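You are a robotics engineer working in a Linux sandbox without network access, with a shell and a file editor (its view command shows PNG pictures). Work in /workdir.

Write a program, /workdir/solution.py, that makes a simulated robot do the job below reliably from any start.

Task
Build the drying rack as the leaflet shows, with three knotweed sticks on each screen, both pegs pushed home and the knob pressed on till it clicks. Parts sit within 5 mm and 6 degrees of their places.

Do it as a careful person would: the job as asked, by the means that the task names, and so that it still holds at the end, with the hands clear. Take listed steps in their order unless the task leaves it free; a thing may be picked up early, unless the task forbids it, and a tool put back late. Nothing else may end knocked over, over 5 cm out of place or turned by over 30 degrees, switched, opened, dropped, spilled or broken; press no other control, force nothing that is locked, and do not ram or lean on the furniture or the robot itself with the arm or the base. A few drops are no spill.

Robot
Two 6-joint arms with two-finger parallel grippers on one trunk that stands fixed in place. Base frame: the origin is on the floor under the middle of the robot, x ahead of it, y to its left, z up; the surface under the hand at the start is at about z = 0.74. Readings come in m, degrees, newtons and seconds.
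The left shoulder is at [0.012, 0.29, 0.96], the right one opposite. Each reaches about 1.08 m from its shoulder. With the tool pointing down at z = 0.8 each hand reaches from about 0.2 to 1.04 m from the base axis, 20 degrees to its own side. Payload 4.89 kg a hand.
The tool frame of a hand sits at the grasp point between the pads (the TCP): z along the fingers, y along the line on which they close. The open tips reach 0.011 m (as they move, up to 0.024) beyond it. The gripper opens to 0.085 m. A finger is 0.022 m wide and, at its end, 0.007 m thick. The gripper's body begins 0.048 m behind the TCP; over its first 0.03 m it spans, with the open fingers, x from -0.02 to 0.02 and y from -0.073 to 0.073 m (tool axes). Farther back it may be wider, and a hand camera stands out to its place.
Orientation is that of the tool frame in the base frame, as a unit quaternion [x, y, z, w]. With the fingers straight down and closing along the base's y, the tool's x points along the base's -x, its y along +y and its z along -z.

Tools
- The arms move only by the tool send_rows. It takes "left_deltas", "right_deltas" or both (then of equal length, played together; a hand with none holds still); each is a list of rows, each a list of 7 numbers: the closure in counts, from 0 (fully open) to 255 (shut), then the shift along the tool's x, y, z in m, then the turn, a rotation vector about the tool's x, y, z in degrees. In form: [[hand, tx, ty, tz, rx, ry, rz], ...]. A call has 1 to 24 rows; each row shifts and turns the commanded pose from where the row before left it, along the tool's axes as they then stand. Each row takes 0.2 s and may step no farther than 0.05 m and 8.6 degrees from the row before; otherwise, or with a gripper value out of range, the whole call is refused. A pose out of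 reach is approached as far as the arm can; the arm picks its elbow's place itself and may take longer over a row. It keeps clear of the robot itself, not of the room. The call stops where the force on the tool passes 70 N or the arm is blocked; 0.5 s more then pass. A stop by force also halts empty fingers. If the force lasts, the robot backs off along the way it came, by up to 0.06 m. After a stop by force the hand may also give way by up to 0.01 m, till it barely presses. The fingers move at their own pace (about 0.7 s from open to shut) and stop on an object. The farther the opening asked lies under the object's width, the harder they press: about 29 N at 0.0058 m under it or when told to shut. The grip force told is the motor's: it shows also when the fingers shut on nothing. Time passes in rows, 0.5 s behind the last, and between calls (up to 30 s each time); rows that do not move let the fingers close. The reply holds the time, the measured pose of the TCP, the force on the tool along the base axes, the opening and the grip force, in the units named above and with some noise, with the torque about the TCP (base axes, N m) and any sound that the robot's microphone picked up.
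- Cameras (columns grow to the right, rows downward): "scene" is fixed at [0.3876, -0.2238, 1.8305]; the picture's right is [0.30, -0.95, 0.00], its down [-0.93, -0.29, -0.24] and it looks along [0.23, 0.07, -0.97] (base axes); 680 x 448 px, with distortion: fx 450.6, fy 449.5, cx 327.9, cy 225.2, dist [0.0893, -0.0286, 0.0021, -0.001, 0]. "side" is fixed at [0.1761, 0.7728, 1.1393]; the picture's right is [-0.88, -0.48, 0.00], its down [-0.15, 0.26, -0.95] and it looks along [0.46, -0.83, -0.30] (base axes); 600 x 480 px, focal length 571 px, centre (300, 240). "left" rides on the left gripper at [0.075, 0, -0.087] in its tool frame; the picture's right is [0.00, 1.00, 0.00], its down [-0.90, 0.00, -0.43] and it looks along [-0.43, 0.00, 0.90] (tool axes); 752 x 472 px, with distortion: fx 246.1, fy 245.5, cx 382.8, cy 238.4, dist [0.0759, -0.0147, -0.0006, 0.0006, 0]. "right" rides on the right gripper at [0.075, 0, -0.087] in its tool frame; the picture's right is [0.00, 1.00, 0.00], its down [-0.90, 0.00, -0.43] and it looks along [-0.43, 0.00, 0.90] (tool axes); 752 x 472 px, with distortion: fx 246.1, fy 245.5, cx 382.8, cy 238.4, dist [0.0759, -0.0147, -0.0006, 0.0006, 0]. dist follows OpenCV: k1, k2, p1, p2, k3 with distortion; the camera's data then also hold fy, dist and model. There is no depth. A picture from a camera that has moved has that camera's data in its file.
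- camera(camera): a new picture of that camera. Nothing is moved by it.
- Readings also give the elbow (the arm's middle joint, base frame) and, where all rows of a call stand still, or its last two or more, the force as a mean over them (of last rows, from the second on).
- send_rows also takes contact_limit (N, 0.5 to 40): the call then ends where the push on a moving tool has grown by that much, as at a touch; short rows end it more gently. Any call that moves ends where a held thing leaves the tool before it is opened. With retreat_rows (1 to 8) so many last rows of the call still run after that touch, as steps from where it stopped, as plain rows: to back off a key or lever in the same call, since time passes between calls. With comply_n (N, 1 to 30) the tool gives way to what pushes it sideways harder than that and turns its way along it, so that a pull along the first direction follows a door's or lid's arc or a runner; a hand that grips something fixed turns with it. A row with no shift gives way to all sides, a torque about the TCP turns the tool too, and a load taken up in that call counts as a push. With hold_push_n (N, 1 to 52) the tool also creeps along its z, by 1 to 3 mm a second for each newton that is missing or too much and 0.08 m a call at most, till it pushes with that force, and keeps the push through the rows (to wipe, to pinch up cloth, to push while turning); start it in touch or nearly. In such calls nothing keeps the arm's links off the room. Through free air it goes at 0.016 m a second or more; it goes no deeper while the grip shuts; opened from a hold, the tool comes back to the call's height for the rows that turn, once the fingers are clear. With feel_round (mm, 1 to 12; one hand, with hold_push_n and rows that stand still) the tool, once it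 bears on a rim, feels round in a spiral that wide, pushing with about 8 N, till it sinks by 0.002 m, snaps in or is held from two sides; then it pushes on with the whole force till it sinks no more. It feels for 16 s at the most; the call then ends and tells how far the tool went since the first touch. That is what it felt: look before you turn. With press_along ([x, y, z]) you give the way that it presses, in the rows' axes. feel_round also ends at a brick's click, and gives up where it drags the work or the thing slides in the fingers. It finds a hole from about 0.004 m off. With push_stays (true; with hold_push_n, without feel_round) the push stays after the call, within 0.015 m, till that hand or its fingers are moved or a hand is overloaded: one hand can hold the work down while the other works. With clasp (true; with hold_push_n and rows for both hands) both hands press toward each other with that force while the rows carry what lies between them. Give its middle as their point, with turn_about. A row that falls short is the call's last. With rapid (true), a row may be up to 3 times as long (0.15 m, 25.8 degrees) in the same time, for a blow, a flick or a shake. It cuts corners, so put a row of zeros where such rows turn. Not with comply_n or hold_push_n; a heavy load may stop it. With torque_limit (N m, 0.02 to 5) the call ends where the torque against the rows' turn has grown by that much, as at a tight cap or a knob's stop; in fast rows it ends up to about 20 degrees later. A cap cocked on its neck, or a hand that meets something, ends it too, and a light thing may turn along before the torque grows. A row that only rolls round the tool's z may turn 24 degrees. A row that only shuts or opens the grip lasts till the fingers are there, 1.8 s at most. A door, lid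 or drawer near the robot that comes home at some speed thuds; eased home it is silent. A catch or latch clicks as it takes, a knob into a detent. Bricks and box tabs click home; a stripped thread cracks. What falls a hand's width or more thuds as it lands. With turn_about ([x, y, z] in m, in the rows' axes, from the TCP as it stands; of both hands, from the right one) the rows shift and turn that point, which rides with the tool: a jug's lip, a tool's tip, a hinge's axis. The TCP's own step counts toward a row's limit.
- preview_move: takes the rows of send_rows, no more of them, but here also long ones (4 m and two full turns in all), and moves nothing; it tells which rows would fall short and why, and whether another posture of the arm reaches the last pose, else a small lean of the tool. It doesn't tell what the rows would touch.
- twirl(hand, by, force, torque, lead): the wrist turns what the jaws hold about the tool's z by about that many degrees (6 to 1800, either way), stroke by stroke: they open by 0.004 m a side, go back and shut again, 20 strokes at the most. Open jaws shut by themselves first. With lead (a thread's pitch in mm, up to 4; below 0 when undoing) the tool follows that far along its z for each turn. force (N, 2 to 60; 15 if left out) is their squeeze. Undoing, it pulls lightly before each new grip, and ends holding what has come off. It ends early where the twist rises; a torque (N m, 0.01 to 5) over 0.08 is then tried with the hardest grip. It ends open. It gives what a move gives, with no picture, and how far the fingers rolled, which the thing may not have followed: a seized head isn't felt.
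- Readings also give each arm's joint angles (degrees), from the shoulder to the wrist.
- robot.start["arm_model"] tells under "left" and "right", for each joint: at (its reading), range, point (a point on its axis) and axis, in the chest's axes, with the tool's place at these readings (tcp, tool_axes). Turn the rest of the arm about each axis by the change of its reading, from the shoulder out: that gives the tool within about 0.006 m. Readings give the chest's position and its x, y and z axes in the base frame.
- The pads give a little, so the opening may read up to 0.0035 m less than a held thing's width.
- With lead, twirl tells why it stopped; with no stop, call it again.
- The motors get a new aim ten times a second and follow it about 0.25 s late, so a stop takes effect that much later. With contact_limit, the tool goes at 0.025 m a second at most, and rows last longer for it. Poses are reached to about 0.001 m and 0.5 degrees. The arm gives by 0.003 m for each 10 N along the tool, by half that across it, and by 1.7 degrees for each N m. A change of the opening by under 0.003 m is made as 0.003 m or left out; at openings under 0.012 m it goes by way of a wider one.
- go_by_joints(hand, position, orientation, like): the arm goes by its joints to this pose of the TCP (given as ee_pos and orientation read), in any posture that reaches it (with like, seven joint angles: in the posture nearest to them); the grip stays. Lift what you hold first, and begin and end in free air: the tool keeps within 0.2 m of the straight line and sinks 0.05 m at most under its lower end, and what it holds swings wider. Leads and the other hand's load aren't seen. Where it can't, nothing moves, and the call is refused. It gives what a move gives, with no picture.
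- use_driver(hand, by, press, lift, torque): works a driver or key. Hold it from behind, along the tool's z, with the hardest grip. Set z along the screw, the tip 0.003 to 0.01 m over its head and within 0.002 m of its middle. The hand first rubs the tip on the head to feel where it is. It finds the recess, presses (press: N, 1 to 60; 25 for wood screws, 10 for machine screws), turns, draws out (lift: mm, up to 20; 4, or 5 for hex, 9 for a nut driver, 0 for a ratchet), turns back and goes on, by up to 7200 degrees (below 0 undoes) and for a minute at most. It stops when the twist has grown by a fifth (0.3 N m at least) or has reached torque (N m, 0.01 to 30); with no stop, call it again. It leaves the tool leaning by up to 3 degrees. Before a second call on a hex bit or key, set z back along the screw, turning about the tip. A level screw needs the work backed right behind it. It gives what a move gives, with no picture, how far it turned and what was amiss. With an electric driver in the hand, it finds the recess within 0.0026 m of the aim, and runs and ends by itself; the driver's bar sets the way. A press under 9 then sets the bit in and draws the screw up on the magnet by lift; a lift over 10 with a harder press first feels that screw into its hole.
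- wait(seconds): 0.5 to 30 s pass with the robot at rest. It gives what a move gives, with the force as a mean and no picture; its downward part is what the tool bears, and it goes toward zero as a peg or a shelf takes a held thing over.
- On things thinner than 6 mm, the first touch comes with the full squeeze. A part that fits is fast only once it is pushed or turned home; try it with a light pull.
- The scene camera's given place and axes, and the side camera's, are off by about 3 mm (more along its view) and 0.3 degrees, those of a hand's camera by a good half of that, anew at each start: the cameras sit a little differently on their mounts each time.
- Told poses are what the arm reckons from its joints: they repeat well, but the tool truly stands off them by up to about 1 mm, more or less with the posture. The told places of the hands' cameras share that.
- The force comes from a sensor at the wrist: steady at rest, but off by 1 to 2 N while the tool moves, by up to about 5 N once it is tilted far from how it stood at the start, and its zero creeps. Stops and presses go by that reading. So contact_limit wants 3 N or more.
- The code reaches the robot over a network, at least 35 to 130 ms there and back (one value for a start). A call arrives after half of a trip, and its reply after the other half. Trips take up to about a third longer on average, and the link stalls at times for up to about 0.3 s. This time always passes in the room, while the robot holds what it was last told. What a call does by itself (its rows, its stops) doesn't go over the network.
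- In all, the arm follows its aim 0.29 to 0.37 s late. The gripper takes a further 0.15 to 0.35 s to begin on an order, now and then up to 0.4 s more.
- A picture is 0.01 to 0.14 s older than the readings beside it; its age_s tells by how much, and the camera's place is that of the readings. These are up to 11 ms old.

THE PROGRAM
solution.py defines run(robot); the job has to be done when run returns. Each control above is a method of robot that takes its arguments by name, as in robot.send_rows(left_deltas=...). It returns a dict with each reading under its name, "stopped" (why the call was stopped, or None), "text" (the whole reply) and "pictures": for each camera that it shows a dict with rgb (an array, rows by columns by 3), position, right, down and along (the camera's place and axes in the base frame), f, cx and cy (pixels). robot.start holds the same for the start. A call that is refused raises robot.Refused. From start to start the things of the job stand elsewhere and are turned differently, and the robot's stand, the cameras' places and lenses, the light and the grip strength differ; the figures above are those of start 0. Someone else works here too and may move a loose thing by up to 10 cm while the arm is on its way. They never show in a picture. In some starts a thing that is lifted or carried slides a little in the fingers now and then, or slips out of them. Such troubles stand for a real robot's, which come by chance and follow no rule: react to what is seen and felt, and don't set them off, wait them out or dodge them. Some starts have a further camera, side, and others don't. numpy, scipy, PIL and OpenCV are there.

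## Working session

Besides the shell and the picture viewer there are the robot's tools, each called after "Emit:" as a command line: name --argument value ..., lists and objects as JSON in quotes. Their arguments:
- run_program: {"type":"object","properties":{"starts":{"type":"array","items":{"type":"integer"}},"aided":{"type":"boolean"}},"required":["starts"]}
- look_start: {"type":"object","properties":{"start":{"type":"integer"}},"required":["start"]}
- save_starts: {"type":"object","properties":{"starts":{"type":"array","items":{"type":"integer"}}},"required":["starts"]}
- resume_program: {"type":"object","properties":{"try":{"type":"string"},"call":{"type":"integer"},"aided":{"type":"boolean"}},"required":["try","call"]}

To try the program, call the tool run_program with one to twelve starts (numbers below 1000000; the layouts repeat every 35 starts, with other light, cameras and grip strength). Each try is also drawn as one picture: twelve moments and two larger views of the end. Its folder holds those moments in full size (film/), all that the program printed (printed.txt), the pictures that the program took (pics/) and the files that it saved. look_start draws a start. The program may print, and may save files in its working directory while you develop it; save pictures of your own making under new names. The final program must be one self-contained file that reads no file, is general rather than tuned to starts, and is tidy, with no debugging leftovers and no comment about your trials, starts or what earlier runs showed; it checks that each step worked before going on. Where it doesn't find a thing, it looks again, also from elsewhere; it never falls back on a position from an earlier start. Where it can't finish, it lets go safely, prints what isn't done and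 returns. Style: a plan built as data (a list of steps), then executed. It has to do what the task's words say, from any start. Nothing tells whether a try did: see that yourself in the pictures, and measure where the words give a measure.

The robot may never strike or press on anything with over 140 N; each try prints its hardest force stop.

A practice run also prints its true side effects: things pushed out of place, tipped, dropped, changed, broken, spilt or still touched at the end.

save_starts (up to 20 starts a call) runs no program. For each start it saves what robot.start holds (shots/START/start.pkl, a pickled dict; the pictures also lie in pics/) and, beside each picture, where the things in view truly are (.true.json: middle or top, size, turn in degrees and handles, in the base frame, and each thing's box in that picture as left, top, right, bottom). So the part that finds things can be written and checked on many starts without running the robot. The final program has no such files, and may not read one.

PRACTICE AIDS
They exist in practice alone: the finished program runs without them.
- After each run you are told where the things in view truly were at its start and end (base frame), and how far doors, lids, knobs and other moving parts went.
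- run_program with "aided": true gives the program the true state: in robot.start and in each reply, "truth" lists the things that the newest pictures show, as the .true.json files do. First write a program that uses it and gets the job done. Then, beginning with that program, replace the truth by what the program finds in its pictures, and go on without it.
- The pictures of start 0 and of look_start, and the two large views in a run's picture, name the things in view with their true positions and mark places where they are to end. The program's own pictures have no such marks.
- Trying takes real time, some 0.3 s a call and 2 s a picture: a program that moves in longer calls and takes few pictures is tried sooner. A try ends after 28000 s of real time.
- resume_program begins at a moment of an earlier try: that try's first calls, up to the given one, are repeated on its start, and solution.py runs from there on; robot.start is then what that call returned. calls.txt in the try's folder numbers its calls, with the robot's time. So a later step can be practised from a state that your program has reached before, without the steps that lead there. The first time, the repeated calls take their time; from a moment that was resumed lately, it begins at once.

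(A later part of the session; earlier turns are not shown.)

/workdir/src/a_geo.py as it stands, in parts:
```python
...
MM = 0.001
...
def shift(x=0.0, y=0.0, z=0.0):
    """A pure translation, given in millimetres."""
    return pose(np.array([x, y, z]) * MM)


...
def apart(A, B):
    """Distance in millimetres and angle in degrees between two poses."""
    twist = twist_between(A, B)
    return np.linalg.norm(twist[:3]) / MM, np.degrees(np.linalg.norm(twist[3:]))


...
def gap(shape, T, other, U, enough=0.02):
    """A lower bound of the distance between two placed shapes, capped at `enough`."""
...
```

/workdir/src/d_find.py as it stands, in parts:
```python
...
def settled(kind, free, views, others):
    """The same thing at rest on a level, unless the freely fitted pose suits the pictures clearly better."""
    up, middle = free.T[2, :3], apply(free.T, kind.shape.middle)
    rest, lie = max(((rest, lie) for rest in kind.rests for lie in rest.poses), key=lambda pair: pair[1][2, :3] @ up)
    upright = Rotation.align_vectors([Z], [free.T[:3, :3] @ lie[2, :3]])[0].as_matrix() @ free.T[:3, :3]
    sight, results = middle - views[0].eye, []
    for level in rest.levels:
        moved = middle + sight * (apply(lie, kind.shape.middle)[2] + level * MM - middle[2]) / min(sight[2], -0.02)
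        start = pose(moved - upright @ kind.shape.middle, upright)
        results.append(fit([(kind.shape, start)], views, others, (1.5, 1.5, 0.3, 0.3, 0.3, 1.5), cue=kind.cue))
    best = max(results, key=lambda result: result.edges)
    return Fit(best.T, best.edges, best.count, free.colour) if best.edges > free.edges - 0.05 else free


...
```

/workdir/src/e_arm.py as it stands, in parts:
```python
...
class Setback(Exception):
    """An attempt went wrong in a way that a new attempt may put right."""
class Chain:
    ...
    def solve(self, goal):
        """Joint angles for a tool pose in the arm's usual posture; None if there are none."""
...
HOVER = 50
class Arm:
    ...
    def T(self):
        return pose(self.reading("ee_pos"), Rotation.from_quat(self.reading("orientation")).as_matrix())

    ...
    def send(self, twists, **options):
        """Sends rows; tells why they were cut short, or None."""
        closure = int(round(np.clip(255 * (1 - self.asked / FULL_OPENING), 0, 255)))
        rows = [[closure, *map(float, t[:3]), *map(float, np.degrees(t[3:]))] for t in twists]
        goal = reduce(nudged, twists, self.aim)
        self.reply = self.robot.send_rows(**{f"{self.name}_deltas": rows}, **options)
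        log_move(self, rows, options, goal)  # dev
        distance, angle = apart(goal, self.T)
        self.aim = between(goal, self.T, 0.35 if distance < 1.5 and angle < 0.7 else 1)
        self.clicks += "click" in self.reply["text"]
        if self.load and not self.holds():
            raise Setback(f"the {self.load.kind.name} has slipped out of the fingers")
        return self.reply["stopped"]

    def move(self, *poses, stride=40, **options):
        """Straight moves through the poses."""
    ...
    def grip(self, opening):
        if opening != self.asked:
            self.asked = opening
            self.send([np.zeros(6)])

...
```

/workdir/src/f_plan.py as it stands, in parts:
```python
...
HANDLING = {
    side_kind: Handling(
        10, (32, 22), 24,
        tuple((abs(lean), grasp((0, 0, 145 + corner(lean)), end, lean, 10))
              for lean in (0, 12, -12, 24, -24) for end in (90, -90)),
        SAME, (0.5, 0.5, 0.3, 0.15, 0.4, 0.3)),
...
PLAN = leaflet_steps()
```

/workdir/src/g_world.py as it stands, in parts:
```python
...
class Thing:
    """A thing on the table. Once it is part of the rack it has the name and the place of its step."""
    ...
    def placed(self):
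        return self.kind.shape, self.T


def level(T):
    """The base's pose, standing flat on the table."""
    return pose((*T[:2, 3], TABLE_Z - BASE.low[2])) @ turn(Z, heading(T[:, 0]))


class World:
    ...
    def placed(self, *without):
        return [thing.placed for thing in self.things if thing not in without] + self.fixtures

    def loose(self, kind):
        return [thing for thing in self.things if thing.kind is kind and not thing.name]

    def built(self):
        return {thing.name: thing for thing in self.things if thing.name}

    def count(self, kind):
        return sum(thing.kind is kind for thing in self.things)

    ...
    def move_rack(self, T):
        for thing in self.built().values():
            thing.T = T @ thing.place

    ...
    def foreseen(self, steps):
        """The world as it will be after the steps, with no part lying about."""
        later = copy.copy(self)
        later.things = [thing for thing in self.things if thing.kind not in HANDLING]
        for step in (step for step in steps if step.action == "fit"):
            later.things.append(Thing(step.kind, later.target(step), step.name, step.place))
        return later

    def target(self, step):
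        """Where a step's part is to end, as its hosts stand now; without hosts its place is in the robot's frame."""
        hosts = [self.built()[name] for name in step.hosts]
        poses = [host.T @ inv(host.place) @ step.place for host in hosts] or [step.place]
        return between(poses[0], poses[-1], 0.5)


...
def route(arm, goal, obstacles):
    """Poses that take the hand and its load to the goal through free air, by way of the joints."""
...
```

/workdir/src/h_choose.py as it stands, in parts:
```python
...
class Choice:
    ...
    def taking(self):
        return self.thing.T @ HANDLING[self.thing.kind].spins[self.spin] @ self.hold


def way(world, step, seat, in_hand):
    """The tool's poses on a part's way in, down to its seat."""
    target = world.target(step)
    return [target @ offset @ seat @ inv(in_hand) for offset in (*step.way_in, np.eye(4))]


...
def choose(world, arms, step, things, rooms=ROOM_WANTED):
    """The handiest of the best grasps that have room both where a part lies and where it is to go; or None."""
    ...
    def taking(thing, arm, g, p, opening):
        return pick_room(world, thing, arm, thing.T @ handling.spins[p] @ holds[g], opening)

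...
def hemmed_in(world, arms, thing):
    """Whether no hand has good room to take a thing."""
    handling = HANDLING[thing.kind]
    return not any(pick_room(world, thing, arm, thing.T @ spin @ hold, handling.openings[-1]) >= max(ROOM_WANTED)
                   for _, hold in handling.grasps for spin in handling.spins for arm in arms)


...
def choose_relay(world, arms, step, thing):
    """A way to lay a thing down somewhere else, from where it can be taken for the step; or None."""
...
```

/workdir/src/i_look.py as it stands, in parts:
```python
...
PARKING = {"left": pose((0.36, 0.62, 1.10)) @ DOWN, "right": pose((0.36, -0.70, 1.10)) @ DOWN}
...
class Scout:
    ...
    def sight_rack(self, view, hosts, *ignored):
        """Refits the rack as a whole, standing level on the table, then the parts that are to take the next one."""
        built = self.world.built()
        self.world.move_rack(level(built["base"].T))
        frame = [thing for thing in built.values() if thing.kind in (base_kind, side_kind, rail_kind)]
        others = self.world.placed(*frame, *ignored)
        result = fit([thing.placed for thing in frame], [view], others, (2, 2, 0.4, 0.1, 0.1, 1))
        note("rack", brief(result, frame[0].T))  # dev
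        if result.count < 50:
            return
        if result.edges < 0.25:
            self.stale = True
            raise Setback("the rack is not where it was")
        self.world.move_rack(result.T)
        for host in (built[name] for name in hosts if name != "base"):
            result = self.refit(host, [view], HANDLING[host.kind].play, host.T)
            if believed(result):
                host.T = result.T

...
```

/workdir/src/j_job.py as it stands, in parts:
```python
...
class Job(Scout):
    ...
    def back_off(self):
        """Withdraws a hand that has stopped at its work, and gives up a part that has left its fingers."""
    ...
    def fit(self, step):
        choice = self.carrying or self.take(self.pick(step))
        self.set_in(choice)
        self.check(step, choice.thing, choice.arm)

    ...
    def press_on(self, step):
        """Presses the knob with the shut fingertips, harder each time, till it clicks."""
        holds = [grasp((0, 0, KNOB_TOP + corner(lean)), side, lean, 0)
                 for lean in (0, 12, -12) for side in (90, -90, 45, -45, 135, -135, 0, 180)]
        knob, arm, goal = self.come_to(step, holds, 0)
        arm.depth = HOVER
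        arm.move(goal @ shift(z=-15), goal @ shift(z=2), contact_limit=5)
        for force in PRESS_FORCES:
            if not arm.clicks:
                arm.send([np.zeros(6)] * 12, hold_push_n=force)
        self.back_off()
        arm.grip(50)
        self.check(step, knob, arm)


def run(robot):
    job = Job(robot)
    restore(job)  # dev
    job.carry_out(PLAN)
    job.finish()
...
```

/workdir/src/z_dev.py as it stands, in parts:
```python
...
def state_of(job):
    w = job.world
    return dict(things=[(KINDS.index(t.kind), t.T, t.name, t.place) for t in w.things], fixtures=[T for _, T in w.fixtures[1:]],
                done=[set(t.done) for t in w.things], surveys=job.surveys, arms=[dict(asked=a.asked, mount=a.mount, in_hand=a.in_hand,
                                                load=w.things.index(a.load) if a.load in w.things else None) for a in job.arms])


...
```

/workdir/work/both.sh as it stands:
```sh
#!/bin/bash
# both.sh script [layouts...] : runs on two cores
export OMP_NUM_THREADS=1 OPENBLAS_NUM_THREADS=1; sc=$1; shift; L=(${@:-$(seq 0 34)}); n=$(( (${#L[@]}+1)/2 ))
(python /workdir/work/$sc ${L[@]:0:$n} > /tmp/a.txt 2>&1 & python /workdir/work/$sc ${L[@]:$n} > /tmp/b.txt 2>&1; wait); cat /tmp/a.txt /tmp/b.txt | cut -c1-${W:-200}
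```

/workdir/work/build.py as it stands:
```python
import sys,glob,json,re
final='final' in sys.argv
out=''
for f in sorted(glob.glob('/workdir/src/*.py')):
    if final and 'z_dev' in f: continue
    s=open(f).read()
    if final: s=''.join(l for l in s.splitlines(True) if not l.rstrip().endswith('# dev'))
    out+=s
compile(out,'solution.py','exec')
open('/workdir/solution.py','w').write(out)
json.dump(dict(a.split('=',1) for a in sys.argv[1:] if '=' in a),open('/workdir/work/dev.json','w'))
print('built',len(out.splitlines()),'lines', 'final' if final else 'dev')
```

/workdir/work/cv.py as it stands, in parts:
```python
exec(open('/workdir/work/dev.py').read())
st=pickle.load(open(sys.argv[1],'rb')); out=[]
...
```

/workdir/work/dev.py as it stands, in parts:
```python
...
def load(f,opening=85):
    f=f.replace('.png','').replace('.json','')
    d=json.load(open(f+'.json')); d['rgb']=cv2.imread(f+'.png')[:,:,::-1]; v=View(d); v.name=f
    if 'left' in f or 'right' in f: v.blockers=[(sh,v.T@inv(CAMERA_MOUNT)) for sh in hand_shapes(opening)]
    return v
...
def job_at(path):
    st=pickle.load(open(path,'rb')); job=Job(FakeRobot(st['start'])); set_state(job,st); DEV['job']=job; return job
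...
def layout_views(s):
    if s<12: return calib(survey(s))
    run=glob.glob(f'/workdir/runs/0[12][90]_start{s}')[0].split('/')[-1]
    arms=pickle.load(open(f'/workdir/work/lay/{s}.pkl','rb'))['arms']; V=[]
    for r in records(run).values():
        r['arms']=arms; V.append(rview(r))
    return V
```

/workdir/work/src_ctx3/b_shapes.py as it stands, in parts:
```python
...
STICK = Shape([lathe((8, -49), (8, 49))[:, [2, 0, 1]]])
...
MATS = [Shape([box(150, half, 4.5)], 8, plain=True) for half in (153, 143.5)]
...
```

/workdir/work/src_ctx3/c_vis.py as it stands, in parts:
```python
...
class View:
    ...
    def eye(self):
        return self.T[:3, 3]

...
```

```bash
cd /workdir; head -60 runs/022_start0/log.txt | cut -c1-200
```

```text
[269] STEP fit the first peg cpu 0 real 1
[269] choice left wanted 1.4 grasp 0 spin 0 opening 28 seat 0
[270]   mv l 1  t 504.2 [359.5, 619.4, 1101.3] err [0.0, 0.0, 0.0] 0.0 F [0.4, 0.1, -0.1] w 28.1 M [-0.02, 0.07, 0.01] 
[271]   mv r 24  t 509.9 [482.8, -664.7, 1105.2] err [2.0, -1.9, -0.9] 0.28 F [-0.4, 0.3, 0.6] w 54.5 M [-0.04, -0.03, 0.01] 
[272]   mv r 4  t 511.4 [360.6, -699.9, 1100.9] err [0.6, 0.1, 0.9] 0.11 F [0.0, 0.7, 0.0] w 54.5 M [-0.07, 0.02, 0.01] 
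[273]   mv l 24  t 517.0 [846.3, 282.3, 815.7] err [0.1, 1.0, -1.7] 0.39 F [-0.3, 0.2, 1.2] w 28.1 M [-0.02, 0.0, 0.03] 
[274]   pic l told-tool [0.69, -0.52, -0.92] 0.22
[274] refit peg e0.67 c0.88 n128 at [858.3, 265.9, 744.9] h-67.4 d[0.3, 1.6, 1.2] r[-0.8, 1.4, -0.8]
[274] settled e0.00 c0.00 n0 at [858.6, 265.0, 743.9] h-67.3 d[0.3, -0.8, -1.0] r[-0.9, 1.4, 0.1]
[275]   mv l 1  t 518.2 [852.4, 279.9, 793.3] err [0.2, -0.5, 0.4] 0.2 F [0.0, 0.0, 0.4] w 28.1 M [-0.01, -0.01, 0.03] 
[276]   mv l 1 {'contact_limit': 6} t 520.0 [853.4, 276.1, 768.2] err [-0.5, -0.3, -0.1] 0.24 F [-0.3, 0.5, 0.8] w 28.1 M [-0.04, -0.03, 0.04] 
[277]   mv l 1  t 521.3 [853.3, 276.0, 768.1] err [-0.4, -0.3, -0.1] 0.15 F [-0.3, 0.4, 0.8] w 13.9 M [-0.02, -0.02, 0.04] 
[278]   mv l 2  t 522.5 [853.4, 276.0, 818.5] err [0.1, 0.0, 0.4] 0.11 F [-0.1, 0.2, 0.8] w 13.9 M [-0.01, -0.01, 0.03] 
[279]   mv l 12  t 525.7 [751.8, 62.5, 965.5] err [-0.8, -0.1, -0.3] 0.29 F [0.2, 0.2, 1.0] w 13.9 M [0.0, 0.02, 0.02] 
[280]   pic l told-tool [0.91, -0.51, -0.71] 0.3
[280] refit peg e0.54 c0.45 n64 at [750.4, 49.9, 940.9] h-95.3 d[-0.3, -0.5, -0.3] r[-0.3, 0.0, -0.1]
[280] refit peg e0.54 c0.45 n64 at [750.3, 49.0, 940.1] h-95.3 d[-0.3, -1.3, -1.0] r[-0.6, 0.1, -0.1]
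[280] rack e0.48 c0.00 n295 at [735.1, -120.2, 771.4] h84.4 d[-0.2, -0.4, -0.6] r[0.0, 0.0, -0.3]
[280] refit first side e0.00 c0.00 n0 at [728.7, -186.2, 771.4] h84.4 d[0.0, 0.0, 0.0] r[-0.0, -0.0, 0.0]
[280] SETBACK fit the first peg the peg sits badly in the fingers
[280] STEP fit the first peg cpu 1 real 39
[281]   mv l 8  t 528.6 [853.1, 277.2, 818.8] err [-0.2, 0.8, 0.4] 0.29 F [-0.2, 0.0, 0.9] w 13.9 M [0.04, -0.03, 0.04] 
[282]   mv l 2 {'contact_limit': 5} t 531.4 [852.8, 276.3, 768.8] err [-0.5, -0.1, 0.4] 0.21 F [-0.1, 0.1, 1.0] w 13.9 M [0.02, -0.01, 0.03] 
[283]   mv l 1  t 532.8 [853.9, 276.6, 769.0] err [0.8, 0.2, 0.4] 0.14 F [0.0, 0.2, 1.0] w 21.1 M [-0.02, -0.01, 0.01] 
[284]   mv l 2  t 533.9 [850.6, 284.4, 818.0] err [0.1, -0.3, -0.2] 0.11 F [0.3, -0.2, 0.4] w 21.1 M [0.04, 0.06, 0.01] 
[284] choice right wanted 1.4 grasp 1 spin 0 opening 20 seat 0
[285]   mv r 1  t 535.3 [360.4, -698.9, 1100.5] err [0.2, 1.1, 0.2] 0.4 F [-0.6, 0.4, 0.7] w 19.7 M [-0.06, -0.06, 0.01] 
[286]   mv l 24  t 541.0 [359.8, 619.7, 1100.6] err [-0.2, -0.3, 0.6] 0.34 F [0.5, -0.4, 0.2] w 21.1 M [0.05, 0.09, 0.03] 
[287]   mv r 24  t 547.0 [774.5, -291.3, 1151.7] err [0.1, 0.5, 0.1] 0.22 F [0.2, 0.0, 0.9] w 19.7 M [-0.03, 0.01, 0.0] 
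[288]   mv r 24  t 552.6 [584.9, 329.1, 938.2] err [-1.8, 0.5, 1.8] 0.2 F [-0.1, 0.2, 0.8] w 19.7 M [-0.04, 0.0, 0.0] 
[289]   mv r 4  t 554.1 [590.2, 296.5, 827.8] err [-0.1, -0.1, 0.8] 0.4 F [0.2, 0.1, 0.5] w 19.7 M [-0.05, 0.05, 0.03] 
[290]   pic r told-tool [0.63, -0.7, 0.57] 0.19
[290] refit peg e0.67 c0.88 n126 at [585.1, 311.0, 755.1] h118.7 d[1.3, -1.4, 1.5] r[-1.4, -0.0, 0.1]
[290] settled e0.00 c0.00 n0 at [584.3, 312.5, 753.0] h118.7 d[-0.8, 1.5, -2.1] r[-0.1, 1.0, -0.0]
[291]   mv r 1  t 555.3 [590.5, 302.1, 801.8] err [0.5, -0.2, -0.2] 0.13 F [0.0, 0.1, 1.3] w 19.7 M [-0.04, -0.02, 0.03] 
[292]   mv r 1 {'contact_limit': 6} t 557.0 [588.0, 306.4, 777.8] err [0.2, 0.3, 0.5] 0.18 F [0.6, -0.1, 0.6] w 19.7 M [0.0, 0.1, 0.03] 
[293]   mv r 1  t 558.6 [588.0, 306.4, 778.0] err [0.1, 0.2, 0.5] 0.12 F [0.8, -0.1, 1.1] w 13.9 M [0.02, 0.12, 0.03] 
[294]   mv r 2  t 559.8 [588.3, 306.7, 827.9] err [0.3, 0.3, -0.1] 0.0 F [0.1, 0.0, 0.4] w 13.9 M [0.0, 0.01, 0.01] 
[295]   mv r 22  t 565.1 [725.4, -231.2, 967.2] err [1.1, 0.2, 1.2] 0.23 F [0.2, -0.2, 0.6] w 13.9 M [0.02, 0.04, 0.04] 
[296]   pic r told-tool [0.05, -0.31, 0.75] 0.24
[296] refit peg e0.54 c0.64 n94 at [726.1, -224.8, 941.1] h84.6 d[-0.1, -0.8, -1.8] r[-0.9, 0.1, 0.1]
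[296] refit peg e0.55 c0.64 n94 at [726.1, -224.5, 940.8] h84.6 d[-0.1, -0.5, -2.1] r[-0.9, 0.1, 0.1]
[296] rack e0.09 c0.00 n363 at [744.5, -59.6, 771.8] h-96.0 d[2.9, -5.5, -0.2] r[-0.0, 0.0, -0.5]
[296] SETBACK fit the first peg the rack is not where it was
[296] STEP fit the first peg cpu 3 real 105
[297]   mv r 21  t 570.6 [358.8, -699.5, 1102.7] err [-1.2, 0.5, 2.7] 0.49 F [0.2, 0.1, -0.2] w 13.9 M [-0.01, 0.03, 0.01] 
[298]   mv l 15  t 574.4 [510.7, 399.4, 1110.2] err [0.7, -0.6, 0.2] 0.26 F [-0.1, 0.6, 0.1] w 21.1 M [-0.08, 0.02, 0.03] 
[299]   mv l 1  t 576.1 [510.7, 399.6, 1110.2] err [0.5, -0.2, 0.1] 0.27 F [0.0, 0.8, 0.0] w 85.2 M [-0.1, 0.02, 0.02] 
[300]   pic l told-tool [0.29, -0.39, -0.85] 0.1
[301]   mv l 9  t 578.8 [810.4, 399.8, 1109.5] err [0.4, -0.2, -0.5] 0.26 F [-0.1, 0.1, -0.4] w 85.2 M [-0.04, -0.01, 0.01] 
[302]   pic l told-tool [0.55, -0.32, -1.4] 0.14
[303]   mv l 8  t 581.3 [771.1, 110.3, 1109.4] err [1.1, 0.3, -0.6] 0.26 F [0.4, 0.4, 0.1] w 85.2 M [-0.05, 0.06, 0.02] 
[304]   pic l told-tool [-0.11, -1.12, -0.96] 0.21
[304] refit knob e0.64 c0.77 n269 at [832.6, 110.9, 755.6] h-70.5 d[-0.8, -0.7, 1.0] r[0.2, -0.2, -1.3]
[304] refit peg e0.62 c0.82 n492 at [857.9, 264.3, 743.6] h-67.6 d[0.3, -0.1, -0.6] r[0.6, -0.5, -0.6]
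[305]   mv l 24  t 587.5 [360.0, 619.2, 1099.1] err [-0.0, -0.8, -0.9] 0.28 F [0.6, 0.1, 0.1] w 85.2 M [0.01, 0.11, 0.04] 
[306]   mv r 21  t 592.5 [723.4, -229.4, 967.8] err [-0.9, 1.4, -0.5] 0.23 F [1.1, 0.0, 1.1] w 13.9 M [-0.03, 0.14, 0.06] 
[307]   pic r told-tool [0.74, -0.36, 0.62] 0.16
[307] refit peg e0.54 c0.63 n94 at [724.0, -222.5, 941.7] h84.7 d[0.0, 0.1, -0.1] r[-0.1, 0.0, 0.1]
[307] refit peg e0.54 c0.63 n94 at [724.0, -222.4, 941.5] h84.7 d[0.0, 0.3, -0.3] r[-0.0, 0.0, 0.1]
```

```bash
cd /workdir; python - <<'E'
f='src/i_look.py'; s=open(f).read()
s=s.replace('''        frame = [thing for thing in built.values() if thing.kind in (base_kind, side_kind, rail_kind)]
''','''        frame = [built["base"], *(thing for thing in built.values() if thing.kind in (side_kind, rail_kind))]
''').replace('''        self.world.move_rack(result.T)
''','''        self.world.move_rack(level(result.T))
''')
open(f,'w').write(s)
E
python work/build.py state=/workdir/work/state_269.pkl
```

```text
built 1871 lines dev
```

Emit:
resume_program --try "016_start0" --call 269

```text
start 0: the program ran to its end; ended at 675 s after 88 calls; force stops 0; side effects: none; picture: runs/023_start0/film.png
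truly, at the start (base frame, m): drying rack base middle [0.741, -0.054, 0.756], turned -96.0 degrees; rack side middle [0.585, -0.444, 0.848], turned -90.0 degrees; rack side middle [0.735, -0.436, 0.848], turned 90.0 degrees; top rail middle [0.619, -0.366, 0.755], turned 179.0 degrees; peeled knotweed stick middle [0.535, -0.255, 0.757], turned -90.0 degrees; peeled knotweed stick middle [0.566, -0.255, 0.757], turned -90.0 degrees; peeled knotweed stick middle [0.597, -0.255, 0.757], turned -90.0 degrees; peeled knotweed stick middle [0.628, -0.255, 0.757], turned -90.0 degrees; peeled knotweed stick middle [0.905, -0.336, 0.748], turned -36.0 degrees; peeled knotweed stick middle [0.69, -0.255, 0.757], turned -90.0 degrees; peeled knotweed stick middle [0.592, -0.142, 0.748], turned 43.0 degrees; peeled knotweed stick middle [0.752, -0.255, 0.757], turned -90.0 degrees; peeled knotweed stick middle [0.783, -0.255, 0.757], turned -90.0 degrees; slatted screen middle [0.556, 0.111, 0.76], turned 28.0 degrees; slatted screen middle [0.73, 0.15, 0.76], turned -90.0 degrees; slatted screen middle [0.73, 0.303, 0.76], turned -90.0 degrees
truly, at the end (base frame, m): drying rack base middle [0.741, -0.054, 0.756], turned -96.0 degrees; rack side middle [0.748, 0.008, 0.846], turned -96.0 degrees; rack side middle [0.736, -0.115, 0.846], turned 85.0 degrees; top rail middle [0.742, -0.054, 0.92], turned -96.0 degrees; peeled knotweed stick middle [0.776, -0.056, 0.884], turned -96.0 degrees; peeled knotweed stick middle [0.742, -0.052, 0.884], turned -96.0 degrees; peeled knotweed stick middle [0.708, -0.049, 0.884], turned -95.0 degrees; peeled knotweed stick middle [0.777, -0.057, 0.842], turned -96.0 degrees; peeled knotweed stick middle [0.742, -0.053, 0.842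], turned -96.0 degrees; peeled knotweed stick middle [0.708, -0.049, 0.8], turned -96.0 degrees; peeled knotweed stick middle [0.708, -0.052, 0.842], turned 85.0 degrees; peeled knotweed stick middle [0.743, -0.053, 0.8], turned -96.0 degrees; slatted screen middle [0.73, -0.053, 0.883], turned -96.0 degrees; slatted screen middle [0.73, -0.052, 0.799], turned -96.0 degrees; slatted screen middle [0.73, -0.052, 0.841], turned -96.0 degrees; bamboo peg middle [0.736, -0.119, 0.935], turned 84.0 degrees
The drying rack is built.
```

```bash
cd /workdir; grep -vE "pic |^\[[0-9]+\]   mv . (2[0-9]|1[0-9]|[5-9])  t" runs/023_start0/log.txt | sed -n 12,200p | cut -c1-190
```

```text
[280] refit peg e0.53 c0.47 n64 at [750.4, 48.7, 939.2] h-95.0 d[-0.3, -3.1, -4.1] r[0.7, -0.1, 0.0]
[280] rack e0.49 c0.00 n297 at [741.3, -53.9, 771.3] h-95.6 d[-0.2, -0.2, -0.7] r[0.1, 0.0, -0.3]
[280] refit first side e0.54 c0.95 n162 at [747.9, 12.1, 771.5] h-95.7 d[0.2, -0.1, -0.5] r[0.1, 0.0, -0.1]
[281]   mv l 1  t 527.3 [751.5, 51.0, 958.2] err [-0.4, -0.3, -0.0] 0.28 F [-0.3, 0.7, 0.5] w 13.9 M [-0.07, -0.03, 0.03] 
[282] refit peg e0.51 c0.46 n47 at [749.9, 35.7, 930.2] h-95.9 d[0.0, 0.3, 0.3] r[-0.6, 0.1, -0.0]
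[282] refit peg e0.52 c0.46 n47 at [749.9, 36.3, 931.1] h-95.9 d[0.1, 0.9, 1.2] r[-1.5, 0.2, 0.0]
[282] rack e0.51 c0.00 n322 at [741.4, -54.5, 772.0] h-95.5 d[0.1, -0.7, -0.0] r[0.2, -0.0, 0.1]
[282] refit first side e0.57 c0.96 n168 at [747.9, 11.4, 771.8] h-95.6 d[0.1, -0.2, -0.2] r[0.5, -0.0, -0.1]
[283]   mv l 1  t 528.8 [752.2, 48.8, 958.0] err [0.7, 0.2, -0.6] 0.41 F [-0.7, 0.4, 0.6] w 13.9 M [-0.01, 0.01, 0.01] 
[284]   mv l 5 {'contact_limit': 3.5} t 530.5 [751.4, 42.2, 957.9] err [0.6, 0.5, -0.6] 0.31 F [0.0, 0.4, 0.8] w 13.9 M [-0.02, -0.01, 0.02] 
[284] seated [ 0.7  0.5  0.5  2.4 -3.4 -3.4]
[285]   mv l 1  t 531.9 [751.7, 41.3, 957.9] err [0.7, -0.5, -0.4] 0.2 F [0.1, 0.4, 1.1] w 21.1 M [-0.03, 0.01, 0.02] 
[286]   mv l 2  t 533.0 [752.1, 49.0, 1002.0] err [-0.5, 0.1, -0.2] 0.11 F [0.1, -0.5, 0.2] w 21.1 M [0.07, 0.02, 0.02] 
[287] rack e0.49 c0.00 n566 at [741.8, -54.1, 771.2] h-95.4 d[0.4, 0.5, -0.8] r[0.1, -0.0, 0.1]
[287] refit first side e0.53 c0.94 n214 at [748.2, 11.9, 771.7] h-95.5 d[0.2, -0.2, -0.3] r[0.2, -0.0, -0.1]
[287] refit peg e0.50 c0.96 n101 at [750.2, 29.8, 930.6] h-95.1 d[0.5, 1.6, 1.4] r[-0.9, 0.2, 0.4]
[287] check fit the first peg True [-1.6  0.3  1.4 -0.1 -1.   0.4]
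[287] STEP push home the first peg cpu 2 real 63
[288]   mv l 1  t 535.3 [751.9, 48.6, 1002.3] err [-0.5, -0.3, 0.1] 0.04 F [-0.1, -0.2, -0.1] w 73.9 M [0.03, -0.01, 0.02] 
[290] rack e0.57 c0.00 n714 at [740.6, -53.8, 771.2] h-95.4 d[-1.2, 0.3, -0.8] r[0.0, 0.1, 0.0]
[290] refit first side e0.54 c0.72 n107 at [747.6, 12.2, 771.9] h-95.7 d[0.8, -0.1, -0.1] r[0.4, 0.1, -0.4]
[291]   mv l 1  t 540.2 [749.0, 18.2, 984.4] err [0.3, -0.3, 0.7] 0.26 F [-0.3, 0.2, 0.2] w 73.9 M [-0.05, -0.04, 0.03] 
[292]   mv l 1 {'contact_limit': 6} t 542.0 [748.4, 18.7, 958.3] err [-0.3, 0.1, -0.4] 0.16 F [0.1, 0.4, 0.8] w 73.9 M [-0.06, 0.02, 0.03] 
[293]   mv l 1  t 547.7 [748.4, 18.8, 958.4] err [-0.2, 0.1, -0.1] 0.11 F [0.3, 0.8, 0.7] w 25.9 M [0.0, 0.02, 0.05] 
[293] pinched 25.9
[294]   mv l 1  t 549.1 [748.4, 18.8, 958.4] err [-0.1, 0.1, -0.1] 0.07 F [0.2, 0.3, 0.7] w 50.4 M [-0.05, 0.04, 0.02] 
[295]   mv l 2  t 550.2 [748.6, 18.1, 1008.1] err [0.2, -0.4, -0.3] 0.0 F [0.3, 0.4, -0.2] w 50.4 M [-0.02, 0.05, -0.01] 
[296] rack e0.59 c0.00 n731 at [741.0, -53.9, 771.4] h-95.6 d[0.4, -0.1, -0.6] r[0.1, -0.1, -0.2]
[296] refit first side e0.54 c0.73 n108 at [747.8, 12.0, 771.9] h-95.8 d[0.3, -0.2, -0.1] r[0.1, 0.0, -0.2]
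[296] refit first peg e0.52 c0.59 n118 at [748.7, 16.7, 929.5] h-96.1 d[0.3, 0.1, 0.2] r[0.2, -1.0, -0.3]
[296] check push home the first peg True [-0.2  0.3  0.2  1.   0.3 -0.3]
[296] STEP fit the second peg cpu 3 real 97
[296] choice right wanted 1.4 grasp 1 spin 0 opening 20 seat 0
[297]   mv r 1  t 552.3 [360.6, -699.2, 1099.7] err [0.5, 0.6, -0.3] 0.27 F [0.2, 0.3, 1.1] w 19.7 M [-0.04, 0.04, 0.01] 
[299]   mv l 2  t 559.1 [360.8, 620.4, 1099.9] err [0.8, 0.4, -0.1] 0.11 F [0.1, -0.1, 0.4] w 50.4 M [0.03, 0.03, 0.04] 
[302]   mv r 4  t 572.1 [590.3, 296.7, 828.1] err [-0.0, 0.1, 1.1] 0.27 F [0.4, 0.3, 0.7] w 19.7 M [-0.07, 0.06, 0.02] 
[303] refit peg e0.70 c0.89 n126 at [585.7, 311.0, 755.3] h118.7 d[1.9, -1.4, 1.6] r[-1.1, -0.0, 0.1]
[303] settled e0.00 c0.00 n0 at [584.9, 312.5, 753.0] h118.6 d[-0.9, 1.6, -2.3] r[-0.3, 1.0, -0.1]
[304]   mv r 1  t 573.2 [590.2, 302.3, 802.6] err [-0.2, -0.0, 0.6] 0.24 F [0.4, -0.4, 0.7] w 19.7 M [0.04, 0.06, 0.01] 
[305]   mv r 1 {'contact_limit': 6} t 575.0 [588.3, 306.2, 777.1] err [-0.0, 0.0, -0.2] 0.24 F [0.3, 0.4, 0.0] w 19.7 M [-0.05, 0.05, 0.03] 
[306]   mv r 1  t 576.4 [588.3, 306.2, 777.0] err [-0.0, 0.0, -0.3] 0.4 F [0.2, 0.5, 0.8] w 13.9 M [-0.07, 0.04, 0.03] 
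[307]   mv r 2  t 577.5 [587.7, 305.8, 827.2] err [-0.6, -0.4, 0.2] 0.0 F [0.8, 0.3, 0.3] w 13.9 M [-0.05, 0.13, 0.0] 
[309] refit peg e0.55 c0.61 n84 at [729.9, -157.5, 944.2] h84.3 d[0.0, 0.3, 0.5] r[0.2, -0.0, 0.1]
[309] refit peg e0.55 c0.61 n86 at [729.9, -157.5, 944.3] h84.3 d[0.0, 0.2, 0.6] r[0.1, -0.0, 0.1]
[309] rack e0.51 c0.00 n319 at [741.2, -52.9, 771.7] h-95.4 d[0.2, 1.0, -0.3] r[-0.0, 0.1, 0.1]
[309] refit second side e0.59 c0.95 n165 at [735.0, -118.9, 771.8] h84.6 d[0.1, 0.1, -0.2] r[-0.1, 0.1, 0.0]
[310]   mv r 1  t 583.9 [733.0, -150.5, 954.0] err [0.6, -0.5, 0.0] 0.28 F [-0.5, 0.6, 1.7] w 13.9 M [-0.12, -0.04, 0.02] 
[311] refit peg e0.54 c0.62 n69 at [733.6, -143.1, 930.4] h84.9 d[-0.0, -0.0, 0.2] r[0.6, -0.1, 0.1]
[311] refit peg e0.54 c0.61 n67 at [733.6, -143.3, 930.8] h84.8 d[-0.0, -0.3, 0.6] r[1.0, -0.1, 0.0]
[311] rack e0.46 c0.00 n322 at [741.9, -52.0, 772.1] h-95.5 d[0.7, 0.9, 0.1] r[-0.2, 0.1, -0.1]
[311] refit second side e0.58 c0.94 n170 at [735.6, -118.3, 771.9] h84.5 d[0.1, -0.2, -0.1] r[-0.5, 0.1, -0.0]
[312]   mv r 1  t 585.4 [732.8, -147.4, 954.2] err [0.0, 0.4, 0.0] 0.44 F [0.0, 0.2, 1.1] w 13.9 M [-0.02, -0.02, 0.01] 
[313]   mv r 5 {'contact_limit': 3.5} t 587.1 [733.3, -140.9, 954.2] err [-0.2, -0.1, 0.1] 0.29 F [0.1, -0.4, 1.0] w 13.9 M [0.0, 0.02, 0.03] 
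[313] seated [ 0.1  0.1 -0.1 -1.1  4.8 -1.2]
[314]   mv r 1  t 588.9 [733.2, -140.8, 953.3] err [-0.2, 0.0, -0.8] 0.18 F [-0.1, 0.7, 0.7] w 21.1 M [-0.12, -0.01, 0.03] 
[315]   mv r 2  t 590.1 [732.6, -147.7, 997.1] err [-0.0, -0.3, -0.7] 0.0 F [0.6, 0.6, 0.1] w 21.1 M [-0.09, 0.09, 0.01] 
[316] rack e0.47 c0.00 n546 at [741.4, -53.2, 771.2] h-95.3 d[-0.5, -1.2, -0.8] r[-0.0, 0.0, 0.2]
[316] refit second side e0.55 c0.91 n209 at [735.3, -119.1, 771.7] h84.5 d[0.0, 0.2, -0.3] r[0.0, 0.0, -0.2]
[316] refit peg e0.50 c0.94 n101 at [733.6, -135.6, 931.2] h84.2 d[-0.1, 0.5, 2.2] r[1.4, 0.1, -0.3]
[316] check fit the second peg True [ 0.5  0.2  2.2  0.2 -1.4 -0.3]
[316] STEP push home the second peg cpu 5 real 164
[317]   mv r 1  t 592.3 [732.8, -147.5, 997.6] err [0.2, -0.0, 0.0] 0.0 F [0.3, 0.3, 0.2] w 74.4 M [-0.05, 0.04, 0.0] 
[319] rack e0.52 c0.00 n659 at [742.1, -54.1, 771.1] h-95.5 d[0.7, -0.9, -0.9] r[-0.1, 0.0, -0.1]
[319] refit second side e0.53 c0.78 n102 at [735.6, -119.9, 771.9] h84.5 d[-0.2, 0.3, -0.1] r[-0.2, -0.0, -0.0]
[320]   mv r 1  t 597.2 [734.9, -126.3, 983.4] err [0.1, 0.4, -0.3] 0.35 F [-0.1, -0.1, 0.8] w 74.4 M [-0.01, -0.01, 0.02] 
[321]   mv r 1 {'contact_limit': 6} t 598.9 [734.9, -126.9, 958.4] err [0.1, -0.1, -0.3] 0.17 F [-0.2, 0.2, 0.7] w 74.4 M [-0.03, -0.02, 0.02] 
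[322]   mv r 1  t 604.7 [734.9, -127.0, 958.6] err [0.1, -0.1, -0.0] 0.27 F [-0.5, 0.1, 1.4] w 25.9 M [-0.13, -0.05, 0.02] 
[322] pinched 25.9
[323]   mv r 1  t 606.3 [734.9, -127.0, 958.6] err [0.0, -0.1, -0.0] 0.18 F [-0.8, 0.2, 0.8] w 50.4 M [-0.03, -0.11, 0.03] 
[324]   mv r 2  t 607.4 [735.0, -127.1, 1008.8] err [0.3, -0.5, 0.2] 0.0 F [-0.1, 0.4, 0.3] w 50.4 M [-0.06, -0.02, 0.01] 
[325] rack e0.54 c0.00 n657 at [742.5, -54.1, 771.3] h-95.4 d[0.4, -0.0, -0.7] r[-0.2, -0.0, 0.1]
[325] refit second side e0.55 c0.74 n102 at [736.0, -119.9, 771.9] h84.7 d[-0.3, 0.4, -0.1] r[-0.1, -0.0, 0.1]
[325] refit second peg e0.56 c0.97 n130 at [735.1, -124.8, 930.1] h84.4 d[-0.3, -0.3, 0.7] r[0.3, -0.7, -0.2]
[325] check push home the second peg True [-0.3  0.3  0.7 -0.6 -0.3 -0.2]
[325] STEP fit the knob cpu 5 real 198
[325] choice left wanted 0.3 grasp 3 spin 1 opening 35 seat 4
[326]   mv l 1  t 609.7 [360.8, 620.2, 1100.2] err [0.5, 0.1, 0.2] 0.14 F [0.0, -0.1, 0.2] w 35.3 M [0.01, 0.01, 0.03] 
[328]   mv r 1  t 616.3 [360.3, -699.1, 1100.0] err [0.3, 0.9, 0.0] 0.43 F [0.8, 0.7, 0.0] w 50.4 M [-0.07, 0.12, 0.01] 
[330]   mv l 3  t 623.2 [831.4, 145.1, 818.2] err [-1.1, -0.0, -0.8] 0.28 F [-0.5, -0.2, 0.8] w 35.3 M [0.02, -0.06, 0.07] 
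[331] refit knob e0.81 c0.87 n131 at [833.5, 112.0, 755.6] h-73.5 d[0.1, 0.4, 1.0] r[-0.5, -0.2, -1.7]
[331] settled e0.00 c0.00 n0 at [833.5, 112.6, 756.3] h-94.0 d[0.0, 0.6, 0.7] r[-0.1, 2.2, -0.2]
[332]   mv l 1  t 624.4 [835.4, 140.7, 795.2] err [-0.1, -0.1, -0.8] 0.1 F [-0.1, -0.1, 0.9] w 35.3 M [0.04, -0.02, 0.04] 
[333]   mv l 1 {'contact_limit': 6} t 626.2 [834.5, 134.5, 771.5] err [-0.6, -0.2, -0.3] 0.1 F [-0.1, 0.5, 1.2] w 35.3 M [-0.02, -0.01, 0.03] 
[334]   mv l 1  t 628.1 [834.5, 134.5, 771.5] err [-0.4, -0.2, -0.2] 0.07 F [-0.1, 0.6, 1.2] w 28.1 M [-0.03, 0.0, 0.03] 
[335]   mv l 2  t 629.3 [834.7, 134.5, 821.6] err [0.2, 0.0, 0.1] 0.0 F [-0.4, 0.0, 0.7] w 28.1 M [0.03, -0.06, 0.03] 
[338] refit knob e0.64 c0.90 n84 at [742.6, -53.6, 960.4] h19.6 d[0.1, 0.0, 0.2] r[-0.1, 0.0, 0.0]
[338] refit knob e0.64 c0.90 n84 at [742.6, -53.6, 960.4] h19.6 d[0.1, 0.0, 0.2] r[-0.1, 0.0, 0.0]
[338] rack e0.50 c0.00 n124 at [742.0, -52.9, 772.1] h-95.4 d[-0.5, 1.3, 0.1] r[0.0, 0.0, 0.0]
[338] refit rail e0.53 c0.76 n91 at [742.0, -52.7, 913.6] h-95.3 d[0.0, 0.1, 0.1] r[0.1, -0.0, 0.1]
[339]   mv l 1  t 638.8 [725.6, -58.7, 960.9] err [0.4, 0.1, 0.0] 0.38 F [0.4, -0.6, -4.4] w 28.1 M [0.18, -0.38, 0.16] 
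[340] refit knob e0.62 c0.91 n84 at [742.2, -53.0, 940.8] h19.5 d[-0.3, -0.1, 0.2] r[-0.2, 0.3, -0.0]
[340] refit knob e0.62 c0.91 n84 at [742.1, -53.0, 940.8] h19.5 d[-0.4, -0.2, 0.2] r[-0.3, 0.5, -0.0]
[340] rack e0.47 c0.00 n186 at [742.1, -53.3, 771.8] h-95.5 d[0.1, -0.4, -0.2] r[0.1, 0.0, -0.1]
[340] refit rail e0.49 c0.68 n121 at [742.1, -53.2, 913.5] h-95.5 d[-0.0, 0.1, 0.0] r[0.1, -0.0, 0.0]
[341]   mv l 1  t 640.2 [725.7, -58.5, 959.7] err [0.3, 0.6, -0.8] 0.21 F [0.6, -0.1, -4.8] w 28.1 M [0.19, -0.41, 0.09] 
[342]   mv l 5 {'contact_limit': 8} t 642.0 [725.1, -59.5, 948.0] err [-0.3, -0.4, 2.5] 0.33 F [1.4, -0.4, 1.7] w 28.1 M [0.28, -0.56, 0.14] 
[342] seated [ 2.4  0.3 -0.7  0.6  5.6  1. ]
[343]   mv l 1  t 643.6 [725.0, -59.4, 948.1] err [-0.1, 0.1, 0.1] 0.14 F [1.1, -0.3, -4.7] w 37.9 M [0.19, -0.43, 0.15] 
[344]   mv l 2  t 644.8 [682.9, -73.7, 950.8] err [-0.1, 0.7, -2.9] 0.11 F [0.9, -0.4, -4.8] w 37.9 M [0.21, -0.43, 0.17] 
[345] rack e0.50 c0.00 n350 at [743.0, -52.9, 771.7] h-95.5 d[0.9, 0.4, -0.3] r[-0.0, -0.0, 0.0]
[345] refit rail e0.56 c0.77 n208 at [742.6, -53.0, 913.5] h-95.5 d[-0.4, -0.2, -0.0] r[0.1, -0.0, 0.0]
[345] refit knob e0.62 c0.93 n115 at [742.4, -53.5, 927.5] h-96.4 d[-0.3, -0.5, 2.0] r[-0.5, -0.2, -0.9]
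[345] check fit the knob True [ 0.5 -0.2  2.   0.2 -0.5 -0.9]
[345] STEP press on the knob cpu 7 real 255
[346]   mv l 1  t 646.5 [682.9, -73.9, 951.1] err [0.0, -0.2, 0.3] 0.0 F [1.0, -0.6, -4.7] w 0.0 M [0.22, -0.42, 0.2] 
[348] rack e0.63 c0.00 n633 at [741.7, -53.5, 771.1] h-95.5 d[-1.4, -0.7, -0.9] r[0.0, -0.0, -0.0]
[348] refit rail e0.65 c0.65 n349 at [741.9, -53.5, 913.3] h-95.5 d[0.3, 0.1, -0.2] r[-0.0, -0.1, 0.1]
[349]   mv l 2 {'contact_limit': 5} t 655.0 [742.4, -53.6, 979.0] err [0.5, -0.1, 4.1] 0.41 F [0.1, -0.1, 1.0] w 0.0 M [0.03, 0.03, 0.01] STOP stopped in row 2 (left hand): the force on the 
[350]   mv l 12 {'hold_push_n': 25} t 658.1 [741.9, -54.2, 977.7] err [-0.5, -0.6, -1.3] 0.51 F [-1.4, 1.2, 25.4] w 0.0 M [0.03, 0.1, 0.02] 
[350]   TEXT heard: snap
[351]   mv l 12 {'hold_push_n': 40} t 661.3 [741.9, -54.2, 977.6] err [0.0, 0.0, -0.1] 0.26 F [-2.6, 1.3, 38.5] w 0.0 M [0.0, 0.14, 0.0] 
[352]   mv l 12 {'hold_push_n': 50} t 664.4 [741.9, -54.2, 977.5] err [0.0, 0.0, -0.2] 0.44 F [-3.0, 1.2, 50.3] w 0.0 M [0.06, 0.28, -0.03] 
[353]   mv l 2  t 665.6 [741.7, -53.7, 998.5] err [0.4, 0.1, -29.0] 0.66 F [0.1, 0.4, 0.1] w 0.0 M [-0.05, 0.02, 0.03] 
[354]   mv l 1  t 667.3 [741.8, -53.6, 998.6] err [0.1, 0.1, 0.1] 0.46 F [0.5, 0.0, 0.2] w 50.4 M [0.01, 0.09, 0.02] 
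[355] rack e0.58 c0.00 n644 at [741.7, -53.6, 771.1] h-95.7 d[-0.0, -0.1, -0.9] r[0.0, -0.0, -0.2]
[355] refit rail e0.63 c0.60 n336 at [742.0, -53.7, 913.1] h-95.7 d[0.3, -0.0, -0.4] r[0.0, -0.1, 0.0]
[355] refit knob e0.52 c0.63 n106 at [742.7, -53.8, 926.8] h-95.7 d[0.8, -0.1, 1.7] r[0.0, 0.0, -0.0]
[355] check press on the knob True [ 0.   0.8  1.7 -0.   0.  -0. ]
[357] END cpu 8 real 315
```

View /workdir/runs/023_start0/film.png

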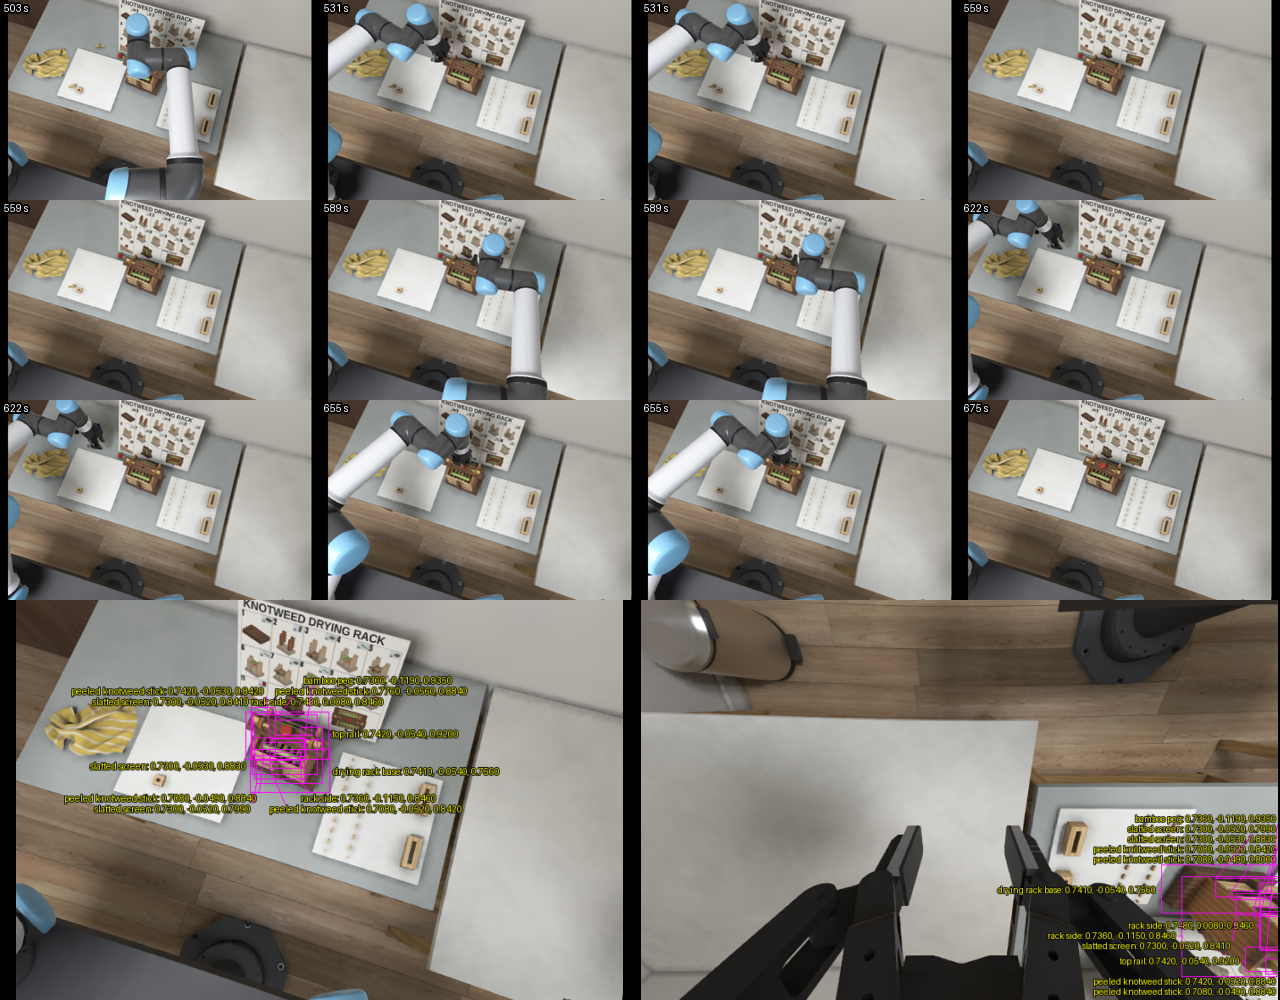

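```bash
cd /workdir
python - <<'E'
def sub(f,a,b,n=1):
    s=open(f).read(); assert s.count(a)>=1,(f,a); open(f,'w').write(s.replace(a,b) if n==0 else s.replace(a,b,n))
sub('src/e_arm.py','''self.clicks += "click" in self.reply["text"]''','''self.clicks += any(sound in self.reply["text"] for sound in ("click", "snap"))''')
sub('src/j_job.py','''            if not arm.clicks:
                arm.send([np.zeros(6)] * 12, hold_push_n=force)
        self.back_off()
        arm.grip(50)
''','''            arm.send([np.zeros(6)] * 12, hold_push_n=force)
            clicked = any(either.clicks for either in self.arms)
            if clicked:
                break
        self.back_off()
        arm.move(goal @ shift(z=-HOVER))
        arm.grip(50)
        if not clicked:
            raise Setback("the knob has not clicked")
''')
sub('src/d_find.py','''        results.append(fit([(kind.shape, start)], views, others, (1.5, 1.5, 0.3, 0.3, 0.3, 1.5), cue=kind.cue))
    best = max(results, key=lambda result: result.edges)
''','''        if all(gap(kind.shape, start, shape, T) > -2 * MM for shape, T in others if shape in MATS):
            results.append(fit([(kind.shape, start)], views, others, (1.5, 1.5, 0.3, 0.3, 0.3, 1.5), cue=kind.cue))
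    best = max(results, key=lambda result: result.edges, default=free)
''')
E
cat > work/p1.py <<'E'
exec(open('/workdir/work/dev.py').read())
os.chdir('/tmp')
def note(*a): LOG.append(a)
def teleport(arm,T):
    q=arm.chain.solve(T); r=dict(arm.reply); full=np.array(r[f'{arm.name}_joint angles'],float); full[arm.chain.used]=np.degrees(q)
    r[f'{arm.name}_joint angles']=full; r[f'{arm.name}_ee_pos']=T[:3,3]; r[f'{arm.name}_orientation']=Rotation.from_matrix(T[:3,:3]).as_quat(); arm.reply=r
def opening(arm,w): arm.reply=dict(arm.reply); arm.reply[f'{arm.name}_grip_width']=w/1000
def dump(job,s,tag,**k): pickle.dump(dict(state_of(job),start=pickle.load(open(f'/workdir/work/lay/{s}.pkl','rb'))['start'],**k),open(f'/tmp/{tag}.pkl','wb'))
def play(c):
    t=c.thing; step=c.step; l=LOG[-1]; out.append(f"{c.arm.name[0]}{c.grasp}"+{1.4:'',0.3:'~',-1.0:'!'}[l[3]])
    try:
        for a in job.arms:
            if a is not c.arm:
                goal=PARKING[a.name]; who=a
                if apart(a.T,goal)[0]>20: route(a,goal,w.placed())
                teleport(a,goal)
        who=c.arm; opening(c.arm,c.opening); goal=c.taking@shift(z=-HOVER); route(c.arm,goal,w.placed()); teleport(c.arm,shift(z=HOVER)@c.taking)
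        opening(c.arm,HANDLING[step.kind].width); c.arm.load,c.arm.in_hand=t,inv(c.hold); W=way(w,step,c.seat,c.arm.in_hand); goal=W[0]
        route(c.arm,W[0],w.placed(t)); teleport(c.arm,W[-1]@shift(z=-step.way_out))
    except Setback as e: out.append(f'[ROUTE {c.arm.load is not None}]'); dump(job,s,f'route_{s}',goal=goal,T=who.T,who=who.name,opening=who.opening)
    c.arm.load=None; t.T=w.target(step)@(c.seat if step.action!='fit' else np.eye(4))
def relay(step,t):
    t1=time.time(); c=choose_relay(w,job.arms,step,t); out.append(f'<relay {t.kind.name} {time.time()-t1:.0f}s'+('' if c else ' NONE'))
    if c: play(c)
    out.append('>')
for s in map(int,sys.argv[1:]):
    job=job_at(f'/workdir/work/lay/{s}.pkl'); w=job.world; out=[]; t0=time.time(); LOG=[]
    for t in w.loose(stick_kind):
        if any(gap(STICK,t.T,m.kind.shape,m.T)<-2*MM for m in w.things if m.kind in mat_kinds) and abs(t.T[2,3]-0.748)<0.002: t.T=shift(z=9)@t.T
    for a in job.arms: teleport(a,PARKING[a.name])
    finished=w.foreseen(PLAN)
    for kind,last in {l.kind:l for l in PLAN if l.action=='fit'}.items():
        for t in w.loose(kind) if kind is not side_kind else ():
            if hemmed_in(finished,job.arms,t): relay(last,t)
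    out.append('|')
    for step in PLAN:
        if step.action=='push home': w.built()[step.name].T=w.target(step); w.built()[step.name].place=step.place
        if step.action!='fit': continue
        things=w.loose(step.kind)
        c=choose(w,job.arms,step,things) if things else None
        for t in things:
            if c is None: relay(step,t); c=choose(w,job.arms,step,[t])
        if c is None:
            if things: dump(job,s,f'no_{s}_{step.name.replace(" ","_")}')
            out.append(f"[{'NO' if things else 'unseen'} {step.name[:12]}]"); t=things[0] if things else Thing(step.kind,np.eye(4))
            if not things: w.things.append(t)
        else: t=c.thing; play(c)
        t.T=w.target(step); t.name,t.place=step.name,step.place
    print(s,' '.join(out),f'{time.time()-t0:.0f}s',flush=True)
E
rm -f /tmp/no_* /tmp/route_*; W=260 timeout 570 work/both.sh p1.py 1 2 4 6 13 14 17 19 20 25 28 30 31 16
```

```text
Traceback (most recent call last):
  File "/workdir/work/p1.py", line 27, in <module>
    job=job_at(f'/workdir/work/lay/{s}.pkl'); w=job.world; out=[]; t0=time.time(); LOG=[]
  File "<string>", line 72, in job_at
  File "/workdir/src/j_job.py", line 17, in __init__
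    self.refused = robot.Refused
                   ^^^^^^^^^^^^^
AttributeError: 'FakeRobot' object has no attribute 'Refused'
Traceback (most recent call last):
  File "/workdir/work/p1.py", line 27, in <module>
    job=job_at(f'/workdir/work/lay/{s}.pkl'); w=job.world; out=[]; t0=time.time(); LOG=[]
  File "<string>", line 72, in job_at
  File "/workdir/src/j_job.py", line 17, in __init__
    self.refused = robot.Refused
                   ^^^^^^^^^^^^^
AttributeError: 'FakeRobot' object has no attribute 'Refused'
```

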